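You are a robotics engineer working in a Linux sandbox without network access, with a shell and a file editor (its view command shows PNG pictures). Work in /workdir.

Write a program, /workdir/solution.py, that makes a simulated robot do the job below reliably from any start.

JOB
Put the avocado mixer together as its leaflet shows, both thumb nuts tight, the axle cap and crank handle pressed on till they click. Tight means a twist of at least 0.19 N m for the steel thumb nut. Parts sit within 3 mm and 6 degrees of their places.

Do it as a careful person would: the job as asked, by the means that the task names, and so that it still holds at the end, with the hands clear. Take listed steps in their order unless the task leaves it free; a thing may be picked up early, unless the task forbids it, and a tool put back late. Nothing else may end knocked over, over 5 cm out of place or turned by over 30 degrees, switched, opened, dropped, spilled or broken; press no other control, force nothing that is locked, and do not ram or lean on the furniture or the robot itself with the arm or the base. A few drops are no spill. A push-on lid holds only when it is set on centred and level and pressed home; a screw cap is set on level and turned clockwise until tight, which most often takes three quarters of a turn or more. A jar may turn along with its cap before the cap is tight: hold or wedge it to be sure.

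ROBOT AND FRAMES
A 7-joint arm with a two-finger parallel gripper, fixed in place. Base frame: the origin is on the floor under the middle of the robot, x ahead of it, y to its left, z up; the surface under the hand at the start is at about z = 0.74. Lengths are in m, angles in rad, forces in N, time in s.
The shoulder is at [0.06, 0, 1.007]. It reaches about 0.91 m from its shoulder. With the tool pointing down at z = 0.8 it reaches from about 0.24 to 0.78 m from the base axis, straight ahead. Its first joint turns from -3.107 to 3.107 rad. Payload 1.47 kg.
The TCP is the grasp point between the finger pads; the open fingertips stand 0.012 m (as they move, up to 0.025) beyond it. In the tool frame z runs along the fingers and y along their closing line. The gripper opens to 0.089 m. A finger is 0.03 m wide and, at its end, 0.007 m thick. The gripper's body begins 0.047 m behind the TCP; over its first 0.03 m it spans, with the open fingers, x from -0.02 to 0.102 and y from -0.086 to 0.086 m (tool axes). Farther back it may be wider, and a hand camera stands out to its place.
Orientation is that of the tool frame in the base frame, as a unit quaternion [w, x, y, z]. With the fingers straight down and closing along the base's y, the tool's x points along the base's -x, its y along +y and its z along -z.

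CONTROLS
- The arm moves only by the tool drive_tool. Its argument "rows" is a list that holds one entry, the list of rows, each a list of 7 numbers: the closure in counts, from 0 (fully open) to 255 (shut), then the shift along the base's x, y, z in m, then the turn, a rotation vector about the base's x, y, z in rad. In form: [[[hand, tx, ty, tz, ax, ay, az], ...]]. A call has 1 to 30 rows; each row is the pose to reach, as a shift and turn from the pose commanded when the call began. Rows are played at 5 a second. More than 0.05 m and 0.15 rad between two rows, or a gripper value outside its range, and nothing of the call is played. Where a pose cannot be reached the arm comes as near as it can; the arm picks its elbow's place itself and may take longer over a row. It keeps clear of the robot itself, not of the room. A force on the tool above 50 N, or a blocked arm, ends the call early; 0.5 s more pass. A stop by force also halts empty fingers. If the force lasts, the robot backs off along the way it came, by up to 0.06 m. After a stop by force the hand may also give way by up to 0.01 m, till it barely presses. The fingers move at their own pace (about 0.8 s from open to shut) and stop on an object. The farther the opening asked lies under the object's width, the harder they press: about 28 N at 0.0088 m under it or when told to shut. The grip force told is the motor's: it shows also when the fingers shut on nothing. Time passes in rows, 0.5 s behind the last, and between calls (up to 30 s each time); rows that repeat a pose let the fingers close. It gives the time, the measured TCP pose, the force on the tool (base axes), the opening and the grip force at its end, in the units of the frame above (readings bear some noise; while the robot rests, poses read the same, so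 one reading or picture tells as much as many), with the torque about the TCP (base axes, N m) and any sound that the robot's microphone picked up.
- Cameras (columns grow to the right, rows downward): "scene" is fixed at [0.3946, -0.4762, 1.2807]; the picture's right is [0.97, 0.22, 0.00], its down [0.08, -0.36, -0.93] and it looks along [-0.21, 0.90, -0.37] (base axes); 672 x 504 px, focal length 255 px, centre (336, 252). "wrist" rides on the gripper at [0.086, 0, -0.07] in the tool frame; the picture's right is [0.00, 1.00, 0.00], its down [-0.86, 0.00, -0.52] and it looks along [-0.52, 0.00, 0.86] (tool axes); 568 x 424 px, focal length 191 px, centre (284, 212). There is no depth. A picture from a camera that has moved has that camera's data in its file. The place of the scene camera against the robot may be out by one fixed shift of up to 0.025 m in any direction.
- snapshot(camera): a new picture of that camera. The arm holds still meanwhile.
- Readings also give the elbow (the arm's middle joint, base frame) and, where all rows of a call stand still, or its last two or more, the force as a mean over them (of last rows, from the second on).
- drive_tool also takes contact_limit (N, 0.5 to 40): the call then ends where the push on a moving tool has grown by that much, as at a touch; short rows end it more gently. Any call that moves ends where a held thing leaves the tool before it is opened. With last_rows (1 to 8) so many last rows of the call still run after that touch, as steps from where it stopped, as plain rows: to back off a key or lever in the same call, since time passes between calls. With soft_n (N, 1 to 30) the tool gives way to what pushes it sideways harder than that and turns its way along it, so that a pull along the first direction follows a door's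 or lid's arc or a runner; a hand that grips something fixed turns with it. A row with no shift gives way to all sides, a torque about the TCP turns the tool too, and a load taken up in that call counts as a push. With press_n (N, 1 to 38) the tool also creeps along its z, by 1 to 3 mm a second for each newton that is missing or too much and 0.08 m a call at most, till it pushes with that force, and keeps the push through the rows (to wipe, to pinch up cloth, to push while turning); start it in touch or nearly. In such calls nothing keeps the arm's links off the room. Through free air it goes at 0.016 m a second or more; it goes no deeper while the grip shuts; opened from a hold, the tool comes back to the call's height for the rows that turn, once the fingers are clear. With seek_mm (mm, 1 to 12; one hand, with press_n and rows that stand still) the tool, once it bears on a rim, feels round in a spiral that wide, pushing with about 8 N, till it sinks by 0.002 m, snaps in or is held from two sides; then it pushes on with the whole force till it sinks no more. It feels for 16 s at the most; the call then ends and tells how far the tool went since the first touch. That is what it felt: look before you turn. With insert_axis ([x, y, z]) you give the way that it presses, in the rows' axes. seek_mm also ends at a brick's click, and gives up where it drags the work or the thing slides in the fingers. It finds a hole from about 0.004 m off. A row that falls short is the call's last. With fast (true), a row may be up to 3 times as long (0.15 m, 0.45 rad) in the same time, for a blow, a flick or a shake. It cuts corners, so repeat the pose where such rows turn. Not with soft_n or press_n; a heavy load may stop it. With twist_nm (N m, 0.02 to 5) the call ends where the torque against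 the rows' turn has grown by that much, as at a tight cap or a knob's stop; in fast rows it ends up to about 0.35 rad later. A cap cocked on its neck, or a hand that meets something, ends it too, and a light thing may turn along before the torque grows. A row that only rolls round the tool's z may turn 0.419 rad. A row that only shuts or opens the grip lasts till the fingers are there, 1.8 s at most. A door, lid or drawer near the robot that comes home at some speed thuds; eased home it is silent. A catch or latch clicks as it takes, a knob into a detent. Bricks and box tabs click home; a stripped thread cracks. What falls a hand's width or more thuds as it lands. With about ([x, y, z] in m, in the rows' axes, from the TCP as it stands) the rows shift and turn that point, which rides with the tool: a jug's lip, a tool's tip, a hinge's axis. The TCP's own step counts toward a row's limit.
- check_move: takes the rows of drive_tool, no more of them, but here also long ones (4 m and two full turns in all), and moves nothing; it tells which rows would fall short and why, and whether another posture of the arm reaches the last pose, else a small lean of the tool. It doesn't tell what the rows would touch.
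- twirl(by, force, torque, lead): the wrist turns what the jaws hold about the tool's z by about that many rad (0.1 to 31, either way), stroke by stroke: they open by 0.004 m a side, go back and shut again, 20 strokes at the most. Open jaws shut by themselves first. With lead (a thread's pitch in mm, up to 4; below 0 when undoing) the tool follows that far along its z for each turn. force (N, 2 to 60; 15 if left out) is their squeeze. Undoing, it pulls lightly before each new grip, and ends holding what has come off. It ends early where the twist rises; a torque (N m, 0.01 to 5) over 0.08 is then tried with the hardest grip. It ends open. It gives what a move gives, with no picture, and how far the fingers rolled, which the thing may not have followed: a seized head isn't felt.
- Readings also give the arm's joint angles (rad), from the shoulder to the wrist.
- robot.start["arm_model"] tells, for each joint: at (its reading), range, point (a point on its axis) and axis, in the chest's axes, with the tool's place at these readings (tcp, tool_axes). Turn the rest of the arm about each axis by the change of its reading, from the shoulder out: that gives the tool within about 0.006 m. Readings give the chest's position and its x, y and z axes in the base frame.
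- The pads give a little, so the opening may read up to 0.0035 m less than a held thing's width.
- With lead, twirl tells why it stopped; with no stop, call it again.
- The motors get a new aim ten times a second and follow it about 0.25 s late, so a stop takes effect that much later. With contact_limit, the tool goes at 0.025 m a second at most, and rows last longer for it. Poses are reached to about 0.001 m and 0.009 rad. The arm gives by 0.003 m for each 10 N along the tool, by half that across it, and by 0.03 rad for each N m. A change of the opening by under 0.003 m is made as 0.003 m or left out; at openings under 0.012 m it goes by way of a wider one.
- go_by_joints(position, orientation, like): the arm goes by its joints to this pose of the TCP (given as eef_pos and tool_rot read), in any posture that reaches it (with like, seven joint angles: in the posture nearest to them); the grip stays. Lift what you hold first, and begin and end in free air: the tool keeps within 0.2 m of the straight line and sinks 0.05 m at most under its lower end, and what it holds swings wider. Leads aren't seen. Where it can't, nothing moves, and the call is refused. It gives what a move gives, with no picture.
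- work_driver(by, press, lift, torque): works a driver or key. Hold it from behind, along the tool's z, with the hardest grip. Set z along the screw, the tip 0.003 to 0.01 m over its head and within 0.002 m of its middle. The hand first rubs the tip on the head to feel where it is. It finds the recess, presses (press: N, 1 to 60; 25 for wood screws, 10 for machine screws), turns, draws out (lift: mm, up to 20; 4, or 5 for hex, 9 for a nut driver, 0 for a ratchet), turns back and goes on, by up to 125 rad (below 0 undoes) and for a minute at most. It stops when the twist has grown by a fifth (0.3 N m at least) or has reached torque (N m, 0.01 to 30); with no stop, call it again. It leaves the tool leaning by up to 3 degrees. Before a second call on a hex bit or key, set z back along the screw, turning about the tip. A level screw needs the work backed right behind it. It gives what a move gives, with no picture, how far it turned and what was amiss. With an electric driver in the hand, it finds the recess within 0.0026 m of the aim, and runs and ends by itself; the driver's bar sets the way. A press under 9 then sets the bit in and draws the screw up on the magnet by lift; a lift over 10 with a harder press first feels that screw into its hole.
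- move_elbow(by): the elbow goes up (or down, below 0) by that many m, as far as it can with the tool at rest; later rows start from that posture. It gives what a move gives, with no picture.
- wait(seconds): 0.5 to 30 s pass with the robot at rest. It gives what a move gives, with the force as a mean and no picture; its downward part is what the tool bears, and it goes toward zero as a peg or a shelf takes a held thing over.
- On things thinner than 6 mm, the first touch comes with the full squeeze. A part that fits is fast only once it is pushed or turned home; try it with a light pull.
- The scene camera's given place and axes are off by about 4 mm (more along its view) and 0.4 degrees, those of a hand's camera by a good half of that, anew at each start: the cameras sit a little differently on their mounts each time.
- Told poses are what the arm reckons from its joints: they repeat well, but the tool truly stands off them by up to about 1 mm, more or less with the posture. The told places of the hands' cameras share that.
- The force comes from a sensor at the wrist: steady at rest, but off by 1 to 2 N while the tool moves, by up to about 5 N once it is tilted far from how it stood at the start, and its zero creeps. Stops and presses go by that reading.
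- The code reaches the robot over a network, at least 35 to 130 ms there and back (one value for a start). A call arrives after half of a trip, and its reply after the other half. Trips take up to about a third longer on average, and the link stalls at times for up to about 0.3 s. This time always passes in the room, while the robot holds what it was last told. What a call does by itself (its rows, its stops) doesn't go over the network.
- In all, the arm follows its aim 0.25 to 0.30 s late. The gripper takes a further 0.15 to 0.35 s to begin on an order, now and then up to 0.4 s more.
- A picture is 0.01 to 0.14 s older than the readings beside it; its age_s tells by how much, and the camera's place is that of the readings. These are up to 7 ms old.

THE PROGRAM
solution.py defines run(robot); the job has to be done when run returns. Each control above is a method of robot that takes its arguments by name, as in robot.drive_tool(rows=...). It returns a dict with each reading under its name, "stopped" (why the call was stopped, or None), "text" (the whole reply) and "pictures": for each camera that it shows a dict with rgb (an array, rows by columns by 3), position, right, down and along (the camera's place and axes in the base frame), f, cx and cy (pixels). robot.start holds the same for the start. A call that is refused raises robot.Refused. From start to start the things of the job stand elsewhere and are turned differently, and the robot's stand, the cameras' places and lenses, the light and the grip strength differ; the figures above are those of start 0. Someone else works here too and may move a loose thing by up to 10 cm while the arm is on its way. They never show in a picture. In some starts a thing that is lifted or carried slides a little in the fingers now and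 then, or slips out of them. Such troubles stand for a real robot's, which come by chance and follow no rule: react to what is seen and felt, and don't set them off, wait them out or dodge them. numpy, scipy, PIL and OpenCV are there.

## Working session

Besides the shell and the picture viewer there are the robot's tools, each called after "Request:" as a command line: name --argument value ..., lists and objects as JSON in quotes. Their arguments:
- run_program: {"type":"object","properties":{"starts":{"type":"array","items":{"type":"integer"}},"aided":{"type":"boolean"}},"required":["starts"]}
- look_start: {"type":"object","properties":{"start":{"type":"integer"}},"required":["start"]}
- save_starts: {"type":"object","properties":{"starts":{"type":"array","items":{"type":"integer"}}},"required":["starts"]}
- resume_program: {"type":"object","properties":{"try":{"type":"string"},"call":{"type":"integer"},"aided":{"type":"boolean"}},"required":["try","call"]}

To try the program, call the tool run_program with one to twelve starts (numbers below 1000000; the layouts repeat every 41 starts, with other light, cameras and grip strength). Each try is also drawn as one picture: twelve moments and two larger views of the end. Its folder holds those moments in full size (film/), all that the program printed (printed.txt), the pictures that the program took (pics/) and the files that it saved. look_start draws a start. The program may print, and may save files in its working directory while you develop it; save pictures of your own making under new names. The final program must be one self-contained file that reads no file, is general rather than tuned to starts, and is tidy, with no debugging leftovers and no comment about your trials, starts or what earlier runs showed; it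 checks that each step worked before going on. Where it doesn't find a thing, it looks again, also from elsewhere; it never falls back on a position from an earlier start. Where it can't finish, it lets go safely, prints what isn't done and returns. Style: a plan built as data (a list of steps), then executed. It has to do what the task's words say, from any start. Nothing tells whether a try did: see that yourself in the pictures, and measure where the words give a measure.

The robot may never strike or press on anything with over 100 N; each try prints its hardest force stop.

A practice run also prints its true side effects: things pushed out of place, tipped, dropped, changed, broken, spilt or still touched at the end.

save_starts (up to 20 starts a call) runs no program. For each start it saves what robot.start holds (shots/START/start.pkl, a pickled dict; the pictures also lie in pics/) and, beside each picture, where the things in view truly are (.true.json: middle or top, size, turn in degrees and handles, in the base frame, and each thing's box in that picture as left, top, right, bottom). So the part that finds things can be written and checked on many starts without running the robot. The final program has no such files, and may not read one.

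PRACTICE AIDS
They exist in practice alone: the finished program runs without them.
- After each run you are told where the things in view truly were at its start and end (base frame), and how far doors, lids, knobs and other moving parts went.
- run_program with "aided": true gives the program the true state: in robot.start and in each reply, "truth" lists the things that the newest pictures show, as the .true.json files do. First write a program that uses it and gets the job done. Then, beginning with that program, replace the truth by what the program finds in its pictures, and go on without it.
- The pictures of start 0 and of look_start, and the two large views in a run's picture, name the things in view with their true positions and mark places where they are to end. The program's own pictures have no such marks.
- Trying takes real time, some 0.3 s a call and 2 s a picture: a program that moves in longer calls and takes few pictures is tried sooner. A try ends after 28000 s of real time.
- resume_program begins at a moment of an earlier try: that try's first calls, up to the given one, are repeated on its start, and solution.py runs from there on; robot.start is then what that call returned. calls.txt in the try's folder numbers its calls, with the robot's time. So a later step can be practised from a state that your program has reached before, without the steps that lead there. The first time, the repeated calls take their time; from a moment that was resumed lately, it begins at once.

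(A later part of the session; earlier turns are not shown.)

```bash
cd /workdir/dev; cat src/40_arm.py src/45_relief.py src/50_bench.py src/55_pilot.py
```

```text
# ---------------------------------------------------------------- the arm

class Trouble(Exception):
    """Something did not go as planned; the step may be tried again."""


class OutOfReach(Trouble):
    """The arm could not follow a move in the posture that it is in."""


FULL_OPENING = 88.8 * MM
UPPER_ARM, FOREARM = 0.298, 0.351
ARM_NEAR, ARM_REACH = 0.16, 0.64
WRIST_RANGE = 2.7
SWEEP = 116 * DEG
MASTS, MAST_GAP = np.array([[-0.12, 0.16], [-0.12, -0.16]]), 0.215
CEILING = 1.15
DOWN_STIFFNESS, SIDE_STIFFNESS = 2400, 6700


def fingertip(opening):
    """How far the fingertips stand beyond the TCP."""
    return np.sqrt(0.054 ** 2 - (opening / 2 - 0.009) ** 2) - 0.0286


def hand_shape(opening):
    """The fingers and the gripper's body in the tool frame."""
    half, tip = opening / 2 / MM, fingertip(opening) / MM
    blocks = box(-28, 28, -53, 53, -155, -47)
    for side in (1, -1):
        for thickness, z0, z1 in ((7, tip - 15, tip), (15, tip - 50, tip - 15), (46, tip - 85, tip - 42)):
            blocks += box(-15.5, 15.5, *sorted((side * half, side * (half + thickness))), z0, z1)
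    return Shape(blocks, spacing=6)


def lean_of(tool):
    """The rotation that leans a tool from straight down, and its yaw before that."""
    lean = turn_between(-UP, tool.axis)
    return lean, bearing(lean.T @ tool.R[:, 0])


def wrist_turn(tool):
    return wrap(lean_of(tool)[1] - azimuth(tool.p))


def wrist_centre(tool):
    return tool.p - 0.247 * tool.axis - 0.076 * lean_of(tool)[0] @ heading(azimuth(tool.p))


def stretch(tool):
    return np.linalg.norm(wrist_centre(tool) - SHOULDER)


def standoff(tool):
    """How far the wrist stands out from the robot's body."""
    return (wrist_centre(tool) - SHOULDER) @ heading(azimuth(tool.p))


def oversweep(tool):
    """By what angle the wrist is swung too far round, to where the camera's mast may stand in the arm's way."""
    angle = azimuth(wrist_centre(tool))
    return angle - np.clip(angle, -SWEEP, SWEEP)


def forearm(wrist):
    """The direction from the wrist to the elbow, with the elbow up."""
    span, back = min(np.linalg.norm(wrist - SHOULDER), UPPER_ARM + FOREARM), unit(SHOULDER - wrist)
    bend = np.arccos(np.clip((span ** 2 + FOREARM ** 2 - UPPER_ARM ** 2) / (2 * span * FOREARM), -1, 1))
    return turn(unit(np.cross(back, UP)) * bend) @ back


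def wrist_suits(tool):
    """Whether the wrist stays well bent, so that it can't flip over, and the last joint within its range."""
    ahead, roll = -forearm(wrist_centre(tool)) @ tool.R, wrist_turn(tool)
    swing = wrap(bearing(ahead) - roll)
    return ahead[2] < np.cos(20 * DEG) and abs(swing) < 75 * DEG and max(abs(roll), abs(roll + swing)) < WRIST_RANGE


def reachable(tool):
    """Whether the arm can work in that pose: neither too far out nor too near the robot's body."""
    return (stretch(tool) < ARM_REACH and standoff(tool) > ARM_NEAR and not oversweep(tool) and wrist_suits(tool)
            and np.linalg.norm(MASTS - wrist_centre(tool)[:2], axis=1).min() > MAST_GAP)


def line(start, goal, step=0.045, swing=0.14):
    count = int(max(1, np.ceil(np.linalg.norm(goal.p - start.p) / step), np.ceil(start.angle_to(goal) / swing)))
    return [start.towards(goal, (i + 1) / count) for i in range(count)]


def through(poses, *limits):
    """Rows on straight lines from the first pose through the others."""
    return [row for a, b in zip(poses, poses[1:]) for row in line(a, b, *limits)]


def arc(start, goal):
    """Poses round the shoulder that keep the last joint within its range."""
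    def polar(tool):
        return np.r_[azimuth(tool.p), radius(tool.p), tool.p[2], wrist_turn(tool),
                     turn_vector(lean_of(tool)[0]) @ turn(UP * azimuth(tool.p))]

    a, b = polar(start), polar(goal)
    change = np.abs(b - a)
    count = int(max(1, np.ceil(np.linalg.norm(change[:3] * (max(a[1], b[1]), 1, 1)) / 0.044),
                    np.ceil((change[0] + change[3] + 1.5 * np.linalg.norm(change[4:])) / 0.14)))
    poses = []
    for az, r, z, roll, *lean in np.linspace(a, b, count + 1)[1:]:
        level = pointing_down(at_height(SHOULDER + r * heading(az), z), az + roll)
        poses.append(level.turned(turn(UP * az) @ lean))
    return poses


def within_reach(tool):
    """The pose, swung back, pushed out or drawn in as far as the reach asks."""
    tool = tool.turned(-UP * oversweep(tool), SHOULDER)
    outward = heading(azimuth(tool.p))
    tool = tool.shifted(max(0, ARM_NEAR - standoff(tool)) * outward)
    while stretch(tool) > ARM_REACH and radius(tool.p) > 0.3:
        tool = tool.shifted(-0.004 * outward)
    return tool


def climb(tool, height):
    """Poses straight up to that height, as far as the reach allows."""
    count = int(np.ceil(max(0, height - tool.p[2]) / 0.035))
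    return [within_reach(tool.at(z)) for z in np.linspace(tool.p[2], height, count + 1)[1:]]


class Arm:
    """Drives the tool to absolute poses and keeps track of the pose last commanded."""

    def __init__(self, robot):
        self.robot = robot
        self.closure = self.settled = self.held_width = 0
        self.clicked = False
        self.read(robot.start)
        self.aim = self.here

    def read(self, reply):
        w, x, y, z = reply["tool_rot"]
        self.reply, self.stop = reply, str(reply.get("stopped") or "")
        self.here = Pose(reply["eef_pos"], Rotation.from_quat([x, y, z, w]).as_matrix())
        self.opening = reply["gripper_width"]
        self.force = np.array(reply.get("mean force", reply["wrist_force"]))
        self.torque = np.array(reply["ft_torque"])
        self.clicked |= any(sound in str(reply.get("heard")) for sound in ("snap", "click"))
        return reply

    def play(self, poses, **options):
        """Plays poses as rows. Returns whether all of them were reached."""
        for first in range(0, len(poses), 30):
            chunk, start = poses[first:first + 30], self.aim
            rows = [[self.closure, *map(float, pose.p - start.p), *map(float, turn_vector(pose.R @ start.R.T))]
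                    for pose in chunk]
            reply = self.read(self.robot.drive_tool(rows=[rows], **options))
            self.aim = chunk[-1]
            ended = bool(self.stop or "short by" in reply["text"] or "press_n" in options)
            if ended:
                self.aim = self.stopped_at([start, *chunk]) if "row's line" in self.stop else self.here
                self.settled = 0
            self.check_grip()
            if ended:
                return False
        return True

    def check_grip(self):
        if self.held_width and "left the tool" in self.stop:
            self.opening = self.robot.wait(seconds=1.0)["gripper_width"]
        if self.opening < self.held_width - 2.5 * MM:
            self.held_width = 0
            raise Trouble("it slipped out of the fingers")

    def stopped_at(self, path):
        nearest = []
        for a, b in zip(path, path[1:]):
            way = np.r_[b.p - a.p, 0.05 * turn_vector(b.R @ a.R.T)]
            gone = np.r_[self.here.p - a.p, 0.05 * turn_vector(self.here.R @ a.R.T)]
            share = np.clip(gone @ way / max(way @ way, 1e-12), 0, 1)
            nearest.append((np.linalg.norm(gone - share * way), a.towards(b, share)))
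        return min(nearest, key=lambda entry: entry[0])[1]

    def follow(self, poses):
        """A move through free air. Its end tells more of the commanded pose, which is in doubt after a stop."""
        if not self.play(poses):
            if self.stop:
                raise Trouble(f"the arm was {self.stop}")
            if np.linalg.norm(self.here.p - poses[-1].p) > 4 * MM or self.here.angle_to(poses[-1]) > 0.05:
                raise OutOfReach("the arm did not get there")
        self.settled += 1
        slack = np.linalg.norm(self.here.p - self.aim.p) > 2 * MM or self.here.angle_to(self.aim) > 0.015
        self.aim = self.aim.towards(self.here, 0.7 if slack else max(0.12, 1 / (self.settled + 1)))

    def move(self, *poses):
        self.follow(through([self.aim, *poses]))

    def touch(self, goal, force, via=()):
        """Goes towards the goal until the push grows by that force. Returns whether it got there."""
        return self.play(through([self.aim, *via, goal], 5 * MM, 0.05), contact_limit=force)

    def lift(self, height):
        """Straight up, gently. Returns whether the hand came free."""
        goal = within_reach(self.aim.shifted(UP * height))
        return any(self.touch(goal, 12) or not self.stop for _ in range(3))

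    def push(self, force, zero):
        """One step towards pressing down with that force and none to the side."""
        load = self.force - zero
        step = 0.8 * flat(load) / SIDE_STIFFNESS - UP * (force - load[2]) / DOWN_STIFFNESS
        self.play([self.aim.shifted(step / 2)] + [self.aim.shifted(step)] * 4)

    def order_opening(self, opening):
        """The fingers will go to that opening with the next move."""
        self.closure = int(np.clip(round((89.5 * MM - opening) / (0.353 * MM)), 0, 255))
        self.opening, self.held_width = opening, 0

    def set_opening(self, opening):
        self.order_opening(opening)
        self.play([self.aim])

    def rest(self, seconds=0.5):
        self.read(self.robot.wait(seconds=seconds))
        return self.force

    def unwind(self, angle):
        """Rolls the hand away from the end of the last joint's range."""
        last = self.reply["joint angles"][6]
        if abs(last) > 2:
            self.play(line(self.aim, self.aim.turned(-self.aim.axis * np.sign(last) * angle)))

    def reset_posture(self):
        """Rises high over the table and takes the usual posture there."""
        for _ in range(6):
            if self.play(through([self.aim, *climb(self.aim, CEILING)])):
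                outward = float(np.clip(azimuth(self.aim.p), -90 * DEG, 90 * DEG))
                goal = pointing_down(at_height(SHOULDER + 0.42 * heading(outward), CEILING), outward)
                self.read(self.robot.go_by_joints(position=goal.p.tolist(), like=[outward, -0.3, 0, 1.8, 0, 1.6, 0],
                                                  orientation=np.roll(Rotation.from_matrix(goal.R).as_quat(), 1).tolist()))
                self.aim, self.settled = self.here, 0
                return self.check_grip()
            self.unwind(0.3)

    def raise_elbow(self):
        if abs(self.reply["joint angles"][2]) > 0.5:
            try:
                self.read(self.robot.move_elbow(by=0.2))
            except self.robot.Refused:
                pass


# ---------------------------------------------------------------- room for the hand

def disc(r):
    return cv2.getStructuringElement(cv2.MORPH_ELLIPSE, (2 * r + 1, 2 * r + 1))


def box_skin(x0, x1, y0, y1, z0, z1, spacing):
    """Points all over a box's faces."""
    ticks = [np.linspace(a, b, int(np.ceil(abs(b - a) / spacing)) + 1) for a, b in ((x0, x1), (y0, y1), (z0, z1))]
    points = np.stack(np.meshgrid(*ticks), -1).reshape(-1, 3)
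    return points[((points == (x0, y0, z0)) | (points == (x1, y1, z1))).any(1)] * MM


BODY_SKIN = np.vstack([box_skin(-29, 29, -54, 54, -120, -47, 9), box_skin(28, 112, -17, 17, -112, -64, 9),
                       box_skin(-60, -28, -22, 22, -130, -83, 11), box_skin(-40, 40, -40, 40, -290, -120, 16)])


@functools.lru_cache(maxsize=100)
def finger_skin(opening):
    half, tip = opening / 2 / MM, fingertip(opening) / MM
    sections = ((0, 7, tip - 15, tip, 3.8), (0, 15, tip - 50, tip - 15, 5), (0, 32, tip - 62, tip - 45, 8),
                (0, 48, tip - 88, tip - 62, 8))
    return np.vstack([box_skin(-15, 15, side * (half + a), side * (half + b), z0, z1, spacing)
                      for side in (1, -1) for a, b, z0, z1, spacing in sections])


def hand_skin(*openings):
    return np.vstack([BODY_SKIN, *map(finger_skin, openings)])


def forearm_skin(tool):
    """Points under the wrist and the forearm, with the elbow up."""
    wrist = wrist_centre(tool)
    side = unit(np.cross(SHOULDER - wrist, UP))
    spine = wrist + np.arange(-0.03, 0.26, 0.03)[:, None] * forearm(wrist)
    return np.vstack([spine + 0.055 * (np.sin(a) * side - np.cos(a) * UP) for a in (-1.2, -0.6, 0, 0.6, 1.2)])


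def footprint(corners):
    return cv2.convexHull(WORLD.cells(corners)[:, ::-1])


def distance_to(mask):
    return cv2.distanceTransform(np.uint8(mask == 0), cv2.DIST_L2, 5) * WORLD.step


def covered(things):
    mask = np.zeros((WORLD.side, WORLD.side), np.uint8)
    for shape, pose in things:
        for block in shape.blocks:
            cv2.fillConvexPoly(mask, footprint(pose(np.vstack([block.low, block.high]))), 1)
    return mask


def sky(views, things, levels):
    """For each level, the cells through which some view sees bare table or one of the things."""
    empty = np.zeros((len(levels), WORLD.side, WORLD.side), bool)
    for view in views:
        bare = np.uint8(view.colours["table"] > 128) | cv2.dilate(view.outline(things), disc(2))
        bare = cv2.morphologyEx(bare * view.clear, cv2.MORPH_OPEN, disc(2))
        near = WORLD.nearness(view) > 0.65 ** -2
        for layer, level in zip(empty, levels):
            layer |= near & (WORLD.project(view, bare, TABLE + level) > 0)
    return empty


def table_top(views):
    """The cells within the outline of the blue table."""
    blue = cv2.morphologyEx(np.uint8(WORLD.shares(views, "table", [TABLE])[0] > 0.5), cv2.MORPH_OPEN, disc(3))
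    _, labels, stats, _ = cv2.connectedComponentsWithStats(blue)
    areas = stats[1:, cv2.CC_STAT_AREA]
    top = np.zeros_like(blue)
    if len(areas):
        pieces = np.isin(labels, 1 + np.flatnonzero(areas > 0.1 * areas.max()))
        cv2.fillConvexPoly(top, cv2.convexHull(cv2.findNonZero(np.uint8(pieces))), 1)
    return top > 0


def depth_behind(mask):
    """How far each cell of a mask lies behind the mask's edge, as seen from the robot."""
    half = WORLD.side // 2
    polar = cv2.warpPolar(np.uint8(mask), (half, 1440), (half, half), half, cv2.WARP_FILL_OUTLIERS)
    steps = np.arange(half, dtype=np.float32)
    runs = steps - np.maximum.accumulate(np.where(polar > 0, 0, steps), 1)
    return WORLD.step * cv2.warpPolar(runs, mask.shape, (half, half), half, cv2.WARP_INVERSE_MAP | cv2.WARP_FILL_OUTLIERS)


def carve(views, things, top):
    """The heights of all that isn't among the things. What hides the table behind it is taken to lean back."""
    levels = np.array([0, 8, 16, 28, 45, 65, 90, 120, 160, 210, 270]) * MM
    heights, solid = np.zeros(top.shape, np.float32), top
    for empty, level in zip(sky(views, things, levels[:-1]), levels[1:]):
        solid = solid & ~empty
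        heights[solid] = level
    heights = cv2.morphologyEx(heights, cv2.MORPH_OPEN, disc(1))
    return TABLE + np.minimum(heights, np.maximum(0.065, 1.8 * depth_behind(heights > 0)))


class Relief:
    """The heights of all that stands on the table: of the known things exactly, and of everything grown by two margins."""

    def __init__(self, things, ground):
        self.exact = np.full_like(ground, TABLE)
        tops = [pose(np.vstack([block.low, block.high])) for shape, pose in things for block in shape.blocks]
        for corners in sorted(tops, key=lambda points: points[:, 2].max()):
            cv2.fillConvexPoly(self.exact, footprint(corners), float(corners[:, 2].max()))
        self.near = np.maximum(cv2.dilate(self.exact, disc(2)), ground)
        self.wide = cv2.dilate(self.near, disc(7))
        self.ground = ground

    @staticmethod
    def depth(layer, points):
        """How far the deepest of the points lies under a layer's top."""
        return float((WORLD.read(layer, points) - points[:, 2]).max())

    def crowding(self, points):
        """Zero for points in the clear, about one for points close to something, ten or more where they hit it."""
        depths = [self.depth(layer, points) / MM for layer in (self.exact, self.ground, self.near, self.wide)]
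        return float(np.clip(np.array(depths) / (1, 10, 4, 20), 0, (5, 6, 1.5, 1)) @ (10, 1, 1, 1))


# ---------------------------------------------------------------- what is known of the table

LOW = TABLE + 0.06


class Bench:
    """The parts with their poses, and the lie of the land round them."""

    def __init__(self):
        self.parts = make_parts()
        self.stand = self.parts["stand"]
        self.top = self.bare = self.searched = np.ones((WORLD.side, WORLD.side), bool)
        self.ground = np.full(self.top.shape, TABLE, np.float32)

    def known(self, *skipped):
        return [part for part in self.parts.values() if part.pose and part not in skipped]

    def fitted(self):
        return [part for part in self.known() if part.seat]

    def bulks(self, *skipped):
        return [(part.bulk, part.pose) for part in self.known(*skipped)]

    def screens(self, part):
        """The things that may hide some of a part."""
        return [(other.shape, other.pose) for other in self.known(part) if other.name != "bowl"]

    def past_mixer(self, views):
        """The views without what the mixer hides of the table."""
        fitted = [(part.bulk, part.pose) for part in self.fitted() if part.name != "bowl"]
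        return [view.past(fitted) for view in views]

    def relief(self, *skipped):
        return Relief(self.bulks(*skipped), self.ground)

    def note_table(self, views):
        """Limits the search for parts to the table top, a little overhang and what can be reached."""
        self.top = table_top(views)
        self.bare = sky(views, [], [0])[0] & self.top
        self.searched = (distance_to(self.top) < 0.03) & (distance_to(self.bare) < 0.075) & WORLD.around(SHOULDER, 0.89)

    def note_ground(self, views):
        """Maps what is no part. Where the table shows neither bare nor under a part, there is at least a low rack."""
        standing = [(shape, pose) for shape, pose in self.bulks() if pose(shape.corners)[:, 2].min() < TABLE + 5 * MM]
        self.bare |= cv2.dilate(covered(standing), disc(4)).astype(bool) & self.top
        self.bare = cv2.morphologyEx(np.uint8(self.bare), cv2.MORPH_CLOSE, disc(2)) > 0
        self.ground = carve(views, self.bulks(), self.top)
        self.ground[self.top & ~self.bare & (self.ground < TABLE + RACK * MM)] = TABLE + RACK * MM

    def room(self, *skipped):
        """How far each cell lies from anything but bare table."""
        return distance_to(~self.bare | (covered(self.bulks(*skipped)) > 0))

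    def clashes(self, part, pose):
        """Whether a part so posed would lie within another thing."""
        points = pose((part.shape.corners[::5] + part.shape.middle) / 2)
        inside = [shape.distance(other.inverse()(points)) < 1 * MM for shape, other in nearby(self.bulks(part), pose.p)]
        return bool(inside) and np.any(inside, 0).mean() > 0.3

    def levels(self, part, centre, reach):
        """The heights at which a part may rest near a point, each with the cells where it may."""
        tops = self.relief(part).exact
        slack = disc(4)
        levels = {TABLE: self.searched & (cv2.erode(tops, slack) == TABLE)}
        for level in part.ledges:
            support = np.abs(np.where(self.bare | (tops > TABLE), tops, TABLE + RACK * MM) - level) < 2 * MM
            levels[level] = self.searched & (cv2.dilate(np.uint8(support), slack) > 0)
        wanted = WORLD.around(centre, reach)
        if part.handled:
            wanted &= cv2.dilate(self.ground, slack) < LOW
        for spot in part.absent:
            wanted &= ~WORLD.around(spot, max(20 * MM, 0.7 * part.shape.size))
        return {level: cells & wanted for level, cells in levels.items() if level == TABLE or cells[wanted].any()}

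    def candidates(self, part, views, centre, reach, spots=7):
        """(likeness, pose) for a part within reach of a point and clear of the other things, the best first."""
        found = []
        for low, levels in itertools.groupby(self.levels(part, centre, reach).items(), lambda entry: entry[0] < LOW):
            found += matches(part, self.past_mixer(views) if low else views, centre, reach, dict(levels), self.screens(part), spots)
        return (entry for entry in sorted(found, key=lambda entry: -entry[0]) if not self.clashes(part, entry[1]))

    def search(self, part, views, centre, reach, spots=7):
        return next(self.candidates(part, views, centre, reach, spots), (0, None))

    def over_stand(self, point):
        return self.stand.shape.distance(at_height(self.stand.pose.inverse()(point), 5 * MM)[None])[0] < 0

    def away_from_mixer(self, point):
        """The bearing that leads away from the mixer, for a point on which it looks down from close by; otherwise None."""
        x, y, _ = self.stand.pose.inverse()(point)
        away = np.array([x - np.clip(x, -0.07, 0.07), y, 0])
        if self.parts["gear deck"].seat and point[2] < TABLE + 0.11 and np.linalg.norm(away) < 0.1:
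            return bearing(self.stand.pose.R @ away)
        return None

    def behind_stand(self, points):
        """Whether the mixer will stand between the robot and these points."""
        rays, stand = (points - SHOULDER)[..., :2], self.stand.pose.p
        lengths = np.linalg.norm(rays, axis=-1)
        return (lengths > radius(stand)) & (rays @ heading(azimuth(stand))[:2] > lengths * np.cos(24 * DEG))

    def move_stand(self, pose):
        """Notes a new pose of the stand, with all that is fitted to it."""
        pose = upright(at_height(pose.p, TABLE), pose.yaw)
        shift, self.stand.pose = pose @ self.stand.pose.inverse(), pose
        for part in self.fitted():
            part.pose = shift @ part.pose

    def claim(self, part):
        """Notes a part as found. If that is where its twin was thought to be, it is the twin that is missing."""
        for twin in self.known(part):
            if twin.shape is part.shape and not twin.seat and np.linalg.norm(twin.middle - part.middle) < 12 * MM:
                twin.pose, twin.last_seen, twin.handled = None, part.last_seen, part.handled
        part.absent, part.last_seen = [], part.middle

    def guests(self, holder):
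        return [part for part in self.parts.values() if part.home and part.home[0] == holder.name and not part.handled]

    def find_holder(self, holder, views, centre, reach):
        """Finds a holder at the place and in the turn at which its parts show in it too, and notes them there."""
        guests, options = self.guests(holder), []
        for guest in guests:
            guest.pose = None
        for (score, found), spin in itertools.product(self.candidates(holder, views, centre, reach), (0, HALF)):
            pose = found.turned(UP * spin)
            places = [(guest, upright(pose(np.array(guest.home[1]) * MM), pose.yaw)) for guest in guests]
            if score > 0.05 and all(np.linalg.norm(flat(place.p - spot)) > 0.02 for guest, place in places for spot in guest.absent):
                options.append((score * np.mean([standing_fit(guest, place, views) for guest, place in places]), pose, places))
        log("   holder", holder.name, *(("%.3f" % o[0], o[1].p[:2].round(3).tolist()) for o in sorted(options, key=lambda o: -o[0])[:3]))  #D
        if options:
            _, holder.pose, places = max(options, key=lambda option: option[0])
            for guest, place in places:
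                guest.pose = place

    def find_missing(self, views, centre, reach):
        for part in self.parts.values():
            if part.pose is None and self.guests(part):
                self.find_holder(part, views, centre, reach)
            elif part.pose is None and (part.handled or not part.home):
                score, pose = self.search(part, views, centre, reach)
                part.pose = pose if score > 0.08 else None


class Pilot:
    """Takes the hand, and the part in it, over all that stands on the table."""

    def __init__(self, arm, bench):
        self.arm, self.bench = arm, bench
        self.part = self.grasp = self.hold = self.source = None

    def carry(self, part, grasp=None, hold=None):
        """Notes the part in the fingers, or None, with its grasp and its pose in the tool frame."""
        self.part, self.grasp, self.hold, self.source = part, grasp, hold, part and part.pose
        self.arm.held_width = self.arm.opening if part else 0

    def loaded(self, skin):
        return np.vstack([skin, self.hold(self.part.bulk.skin)]) if self.part else skin

    def route(self, goal):
        """The way round to a clear height over the goal, rising no higher and no sooner than the things between ask."""
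        start, relief, skin = self.arm.aim, self.bench.relief(), self.loaded(hand_skin(self.arm.opening))
        track = [start, *arc(start, goal)]
        heights = np.array([pose.p[2] for pose in track])
        if self.part:
            heights[1:-1] = heights.min()
        elif np.linalg.norm(flat(goal.p - start.p)) > 0.15:
            heights = heights.clip(TABLE + 0.2)

        def poses():
            return [within_reach(pose.at(z)) for pose, z in zip(track, heights)]

        for _ in range(2):
            clear = [pose.p[2] + relief.depth(relief.wide, np.vstack([pose(skin), forearm_skin(pose)])) + 12 * MM for pose in poses()]
            heights = np.max([heights, clear, clear[:1] + clear[:-1], clear[1:] + clear[-1:]], 0).clip(None, CEILING)
            heights = np.minimum(np.maximum.accumulate(heights), np.maximum.accumulate(heights[::-1])[::-1])
        return climb(start, heights[0]) + poses()[1:]

    def go_over(self, goal, down=False):
        """Goes to a clear height over the goal, or down to it."""
        def travel():
            way = self.route(goal)
            self.arm.move(*way, *([goal] + climb(goal, way[-1].p[2]))[-2::-1] * down)

        try:
            travel()
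        except OutOfReach:
            log("   NOTE posture", np.round(self.arm.reply["joint angles"], 1))  #D
            self.arm.reset_posture()
            travel()
        self.arm.raise_elbow()

    def descend(self, goal, force):
        """Comes down on the goal until the push grows by that force. Returns whether it got there."""
        return self.arm.touch(goal, force, climb(goal, self.arm.aim.p[2])[::-1])
```

```bash
cd /workdir/dev; cat src/60_eye.py
```

```text
# ---------------------------------------------------------------- looking

CAMERA = np.array([0.086, 0.0, -0.07])
ANY_HAND = hand_skin(14 * MM, 50 * MM, FULL_OPENING)
SURVEY_HEIGHT = 1.04
SURVEY_RINGS = ((0.42, 90, (62, 34, 6, -22)), (0.63, -90, (-58, -36, -14, 8, 30)))


def first_direction(views):
    """The azimuth at which the views show green things on the blue table."""
    chart = Chart(SHOULDER, 0.9, 0.01)
    green, table = (cv2.blur(chart.shares(views, colour, [TABLE + 0.01])[0], (size, size))
                    for colour, size in (("green", 15), ("table", 41)))
    return azimuth(chart.places().reshape(-1, 3)[np.argmax(green * table)])


class Eye:
    """Takes pictures with the hand camera and keeps the bench true to them."""

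    def __init__(self, pilot):
        self.pilot, self.arm, self.bench = pilot, pilot.arm, pilot.bench
        self.correction = Pose()
        self.direction = first_direction([View(picture) for picture in self.arm.robot.start["pictures"].values()])
        self.overview = []

    def shoot(self, with_load=False):
        screens = [(hand_shape(self.arm.opening), self.arm.here)]
        if self.pilot.part and not with_load:
            screens.append((self.pilot.part.bulk, self.arm.here @ self.pilot.hold))
        return View(self.arm.robot.snapshot(camera="wrist")["pictures"]["wrist"], self.correction, screens)

    def raised(self, tool, relief):
        """The pose, raised till the hand is well clear at any opening."""
        points = np.vstack([tool(self.pilot.loaded(ANY_HAND)), forearm_skin(tool)])
        return tool.shifted(UP * max(0, relief.depth(relief.wide, points) + 13 * MM))

    def viewpoint(self, point, yaw, beyond, height, relief):
        """A tool pose with the camera that high over a point and that far beyond it, or as near to that as can be."""
        for pitch, back in ((0, 0), (14, 0), (28, 0.035), (42, 0.08)):
            tool = pointing_down(np.zeros(3), yaw, pitch * DEG)
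            tool = self.raised(tool.shifted(point + (beyond - back) * heading(yaw) + height * UP - tool(CAMERA)), relief)
            if stretch(tool) < ARM_REACH:
                break
        return within_reach(self.raised(within_reach(tool), relief))

    def shoot_from(self, tools):
        views = []
        for tool in tools:
            self.pilot.go_over(tool, down=True)
            views.append(self.shoot())
        return views

    def look_from(self, point, bearings, distance, height):
        """Views of a point from that far off in these directions."""
        relief, outward = self.bench.relief(), azimuth(point)
        return self.shoot_from(
            self.viewpoint(point + distance * heading(outward + roll), outward + np.clip(roll, -2, 2), 0, height, relief)
            for roll in np.sort(wrap(bearings - outward)))

    def look_at(self, point, height=0.125):
        """Two views of a point: one from above and one aslant, or both from its free side if it lies beside the mixer."""
        relief, outward, away = self.bench.relief(), azimuth(point), self.bench.away_from_mixer(point)
        if away is not None:
            return self.look_from(point, away + np.array([35, -35]) * DEG, 0.08, height)
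        side = np.sign(wrap(lean_of(self.arm.aim)[1] - outward)) or 1
        return self.shoot_from(self.viewpoint(point, outward + way * 35 * DEG, beyond, height, relief)
                               for way, beyond in ((side, 0.055), (-side, 0.0)))

    def look_about(self, point):
        """Views of the table round a point, or from all sides of the mixer if that is near."""
        stand = self.bench.stand.pose
        if self.bench.away_from_mixer(at_height(point, TABLE)) is None:
            return self.look_at(at_height(point, TABLE), 0.25)
        return self.look_from(stand.p, stand.yaw + np.array([35, 145, -145, -35]) * DEG, 0.17, 0.3)

    def look_round(self):
        """Views of the whole table."""
        relief = self.bench.relief()
        self.overview = self.shoot_from(
            within_reach(self.raised(pointing_down(at_height(SHOULDER + r * heading(az), SURVEY_HEIGHT), az + roll * DEG), relief))
            for r, roll, angles in SURVEY_RINGS for az in self.direction + np.array(angles) * DEG)
        self.bench.note_table(self.overview)

    def find_stand(self):
        stand = self.bench.stand
        for direction in (self.direction, 45 * DEG, -45 * DEG, 110 * DEG, -110 * DEG):
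            self.direction = direction
            self.look_round()
            score, pose = self.bench.search(stand, self.overview, SHOULDER + 0.45 * heading(direction), 0.6)
            if score > 0.08:
                break
        else:
            raise Trouble("the stand is nowhere to be seen")
        if abs(wrap(azimuth(pose.p) - self.direction)) > 15 * DEG:
            self.direction = azimuth(pose.p)
            self.look_round()
        self.correction = calibrate([(stand.shape, pose, np.array([4, 4, 0.01, 0.01, 0.01, 2]))], best_views(self.overview, pose.p, 5))
        self.apply_correction(self.overview)
        stand.pose = refine(stand.shape, upright(at_height(pose.p, TABLE), pose.yaw), best_views(self.overview, pose.p, 5), ON_TABLE)

    def apply_correction(self, views):
        for view in views:
            view.pose = view.told @ self.correction

    def take_stock(self):
        """Finds all loose things in the overview and maps the rest."""
        for part in self.bench.known(self.bench.stand):
            if not part.seat:
                part.pose = None
        self.bench.find_missing(self.overview, SHOULDER + 0.45 * heading(self.direction), 0.6)
        self.bench.note_ground(self.overview)

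    def survey(self, shift):
        """Looks over the whole table anew, from places that are shifted by that angle."""
        self.direction += shift
        self.look_round()
        self.take_stock()

    def calibrate(self):
        """Finds the camera's offset by rolling the hand close over a bar."""
        bench, stand = self.bench, self.bench.stand
        for bar in (bench.parts["top plate"], bench.parts["gear deck"]):
            if bar.pose and radius(bar.middle) < 0.68:
                relief, outward = bench.relief(), azimuth(bar.middle)
                views = self.shoot_from(within_reach(self.raised(pointing_down(bar.middle + 0.06 * UP, outward + roll * DEG), relief))
                                        for roll in (-135, -45, 45, 135))
                if self.examine(bar, views):
                    things = [(stand.shape, stand.pose, np.array(ON_TABLE)), (bar.shape, bar.pose, np.array([3, 3, 3, 2, 2, 2]))]
                    self.correction = calibrate(things, views + best_views(self.overview, stand.pose.p, 6))
                    return self.apply_correction(self.overview)

    def examine(self, part, views):
        """Measures a part where it is thought to be. Returns whether it is there."""
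        bench, spot = self.bench, part.middle
        others = nearby(bench.screens(part), spot)
        if (part.home or bench.over_stand(spot)) and part.pose.tilt < 10 * DEG:
            turns = [part.pose.turned(UP * angle * DEG) for angle in (range(-6, 7, 3) if part.period == HALF else [0])]
            part.pose = measure(part, slide(part.shape, turns, views, grid(12 * MM, 1 * MM), others), views, others, [part.pose.p[2]])
            shown = likeness(part, part.pose, views, others) > (0.12 if part.home else 0.05)
        else:
            views = bench.past_mixer(views) if spot[2] < LOW else views
            rough = [pose for _, pose in itertools.islice(bench.candidates(part, views, spot, 0.025, spots=2), 4)]
            poses = [measure(part, pose, views, others, [TABLE, *part.ledges]) for pose in (*rough, settle(part, part.pose, views, others))]
            part.pose = max(poses, key=lambda pose: close_likeness(part, pose, views, others))
            score = likeness(part, part.pose, views, others)
            log("   search", part.name, "%.2f" % score)  #D
            shown = score > 0.5 or (score > 0.2 and not self.mistaken(part, score, views))
        part.fit = agreement(part.shape, part.pose, views, others)
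        return shown and part.fit > 0.27

    def mistaken(self, part, score, views):
        """Whether another loose part fits better where this one is thought to be; that one is then noted there."""
        spot, kept, part.pose = part.middle, part.pose, None
        rivals = [rival for rival in self.bench.parts.values() if rival.colour == part.colour and rival.shape is not part.shape
                  and rival.grips and not (rival.seat or rival.home)]
        found = [(rival, *self.bench.search(rival, views, spot, 0.015, spots=1)) for rival in rivals]
        part.pose = kept
        for rival, better, pose in found:
            if better > 1.1 * score and np.linalg.norm(pose(rival.shape.middle) - spot) < 0.015:
                rival.pose, rival.absent = pose, []
                return True
        return False

    def relocate(self, part, views, centre, reach):
        """Looks for a part round a point; one that came in a holder is first sought by that."""
        bench = self.bench
        part.pose = None
        if part.home and not part.handled:
            bench.find_holder(bench.parts[part.home[0]], views, centre, reach + 0.05)
        else:
            score, pose = bench.search(part, views, centre, reach, spots=20 if part.handled else 7)
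            part.pose = pose if score > 0.06 else None

    def locate(self, part):
        """Finds the exact pose of a loose part, looking ever more widely if it isn't where it was."""
        around = []
        for attempt in range(10):
            if attempt in (1, 2, 3) and part.last_seen is not None:
                around = around or self.look_about(part.last_seen)
                self.relocate(part, around, part.last_seen, 0.15 * attempt)
            elif attempt in (5, 8):
                part.absent, part.handled = [], part.handled or attempt == 8
                self.survey((5 if attempt == 5 else -10) * DEG)
            elif attempt:
                self.relocate(part, self.overview, SHOULDER + 0.45 * heading(self.direction), 0.6)
            if part.pose:
                spot = part.middle
                if self.examine(part, self.look_at(at_height(spot, part.pose(part.shape.corners)[:, 2].max()))):
                    return self.bench.claim(part)
                log("   not at", part.name, spot.round(3), attempt)  #D
                part.pose, part.last_seen = None, spot if attempt == 0 else part.last_seen
                part.absent += [spot] if attempt else []
        raise Trouble("it is nowhere to be seen")

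    def still_there(self, part):
        """Whether a new picture shows the part where it was measured. A place that was doubted and then measured again holds."""
        views, others = [self.shoot()], nearby(self.bench.screens(part), part.middle)
        shifts = grid(8 * MM, 0.8 * MM)
        scores = agreement(part.shape, part.pose, views, others, shifts)
        close = scores[np.linalg.norm(shifts, axis=1) < 2.5 * MM].max()
        log("   there? %.2f of %.2f, fit %.2f" % (close, scores.max(), part.fit), (shifts[scores.argmax()] / MM).round(1))  #D
        if close > max(0.85 * scores.max(), 0.45 * part.fit):
            return True
        before, part.doubted = part.doubted, part.middle
        return before is not None and np.linalg.norm(before - part.middle) < 2 * MM

    def check_hold(self):
        """Corrects the pose of the part in the fingers, if a picture shows that it has slid."""
        pilot, tool, view = self.pilot, self.arm.here, self.shoot(with_load=True)
        shape, pivot, believed = pilot.part.shape, pilot.grasp.contact, tool @ pilot.hold

        def fit(option):
            return agreement(shape, option, [view], shifts=grid(1.5 * MM, 0.75 * MM)).max()

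        kept = max(fit(believed.shifted(UP * rise * MM)) for rise in (-1, 0, 1))
        slid = [believed.shifted(UP * rise * MM) for rise in (*range(-15, -2), 3, 4, 5)]
        turned = [believed.turned(tool.R[:, 1] * sign * angle * DEG, believed(pivot)).shifted(UP * rise * MM)
                  for sign in (1, -1) for angle in (3, 4.5, 6, 8, 10, 13, 16, 20) for rise in (0, -6)]
        options = [(1.1 * kept, believed)] + [(fit(pose), pose) for pose in slid] + [(fit(pose) / 1.08, pose) for pose in turned]
        pose = max(options, key=lambda option: option[0])[1]
        if pilot.grasp.grip.wall:
            pose = refine(shape, pose, [view], (1, 2, 0.5, 2, 2, 0.3), pivot=pivot, axes=tool.R, reaches=(3, 2, 1.5, 1.5))
        log("   hold %.2f %.2f" % (kept, max(option[0] for option in options[1:])), ((pose(pivot) - believed(pivot)) @ tool.R / MM).round(1), (turn_vector(pose.R @ believed.R.T) @ tool.R / DEG).round(1))  #D
        pilot.hold = tool.inverse() @ pose
        view.clear &= 1 - view.outline([(pilot.part.bulk, pose)])
        return view

    def stand_fit(self, pose, views):
        fitted = [(part.shape, pose @ part.seat) for part in self.bench.fitted()]
        return agreement(self.bench.stand.shape, pose, views, fitted)

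    def stand_stayed(self, view):
        stand = self.bench.stand
        scores = [self.stand_fit(stand.pose.shifted(shift), [view]) for shift in grid(1.5 * MM, 1.5 * MM)]
        log("   stand stayed? %.2f of %.2f" % (max(scores), stand.fit))  #D
        return max(scores) > 0.5 * stand.fit

    def track_stand(self, views, reach=3 * MM):
        """Measures the stand anew, and seeks it farther off if it isn't within reach of where it was."""
        bench, stand = self.bench, self.bench.stand
        fitted = [(part.shape, part.pose) for part in bench.fitted()]
        turns = [stand.pose.turned(UP * angle) for angle in np.linspace(-1, 1, 2 * int(reach / (2 * MM)) + 1) * reach / 0.12]
        pose = refine(stand.shape, slide(stand.shape, turns, views, grid(reach, 1.5 * MM), fitted), views, ON_TABLE, fitted)
        if self.stand_fit(pose, views) < 0.7 * stand.fit:
            found = matches(stand, views, stand.pose.p, 0.14, {TABLE: bench.searched}, [], 3)
            poses = [upright(at_height(other.p, TABLE), pose.yaw + wrap(other.yaw - pose.yaw, HALF)) for _, other in found]
            pose = max([pose] + [refine(stand.shape, other, views, ON_TABLE) for other in poses], key=lambda p: self.stand_fit(p, views))
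        jump = np.linalg.norm(pose(stand.shape.corners) - stand.pose(stand.shape.corners), axis=1).max()
        bench.move_stand(pose if jump > 1.2 * MM or not stand.fit else stand.pose.towards(pose, 0.5))
        stand.fit = self.stand_fit(stand.pose, views)
        log("   stand jump %.1f fit %.2f" % (jump / MM, stand.fit))  #D

    def inspect(self, x=0.0, reach=3 * MM):
        """Looks at the stand, about x along it, and measures it and the parts on it that guide others."""
        bench, stand = self.bench, self.bench.stand
        top = max([TABLE + 0.12] + [part.top[2] for part in bench.fitted()])
        views = self.look_at(at_height(stand.pose(EX * x), top), 0.13)
        self.track_stand(views, reach)
        for part in bench.fitted():
            if part.name in GUIDES:
                start = upright(stand.pose(part.seat.p), part.pose.yaw)
                spread = (0.7, 0.7, 0.7, 1, 1, 5) if part.name != "gear deck" else (0.7, 0.7, 0.7, 0.5, 0.2, 0.3)
                part.pose = refine(part.shape, start, views, spread, bench.screens(part), pivot=np.zeros(3), reaches=(3, 2, 1.5, 1.5))
        return views

    def seated(self, part, seat, views, short=0.0):
        """Whether the views show a part on its seat, or at most that much short of it. Otherwise it is noted where they show it."""
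        others = nearby(self.bench.screens(part), seat.p)
        starts = [slide(part.shape, [seat], views, np.arange(*heights)[:, None] * MM * UP, others) for heights in ((-4, 3), (3, 80))]
        poses = [refine(part.shape, pose, views, (1.5, 1.5, 2, 2, 2, 4 if part.period else 0.01), others) for pose in starts]
        scores = [agreement(part.shape, pose, views, others) for pose in poses]
        best = int(scores[1] > 1.15 * scores[0])
        log("   seated? %.2f %.2f" % tuple(scores), *(((p.p - seat.p) / MM).round(1) for p in poses), "tilt %.1f" % (poses[best].tilt / DEG))  #D
        shown = scores[best] > 0.26 and colour_shares(part, poses[best], views)[0, 0] > 0.18
        part.pose, part.fit = poses[best] if shown else None, scores[best]
        off, allowed = poses[best](part.shape.peak) - seat(part.shape.peak), 2.3 * MM + 0.02 * part.shape.height + short
        return shown and np.hypot(*off[:2]) < 3.5 * MM and off[2] < allowed and part.pose.tilt < 6 * DEG
```

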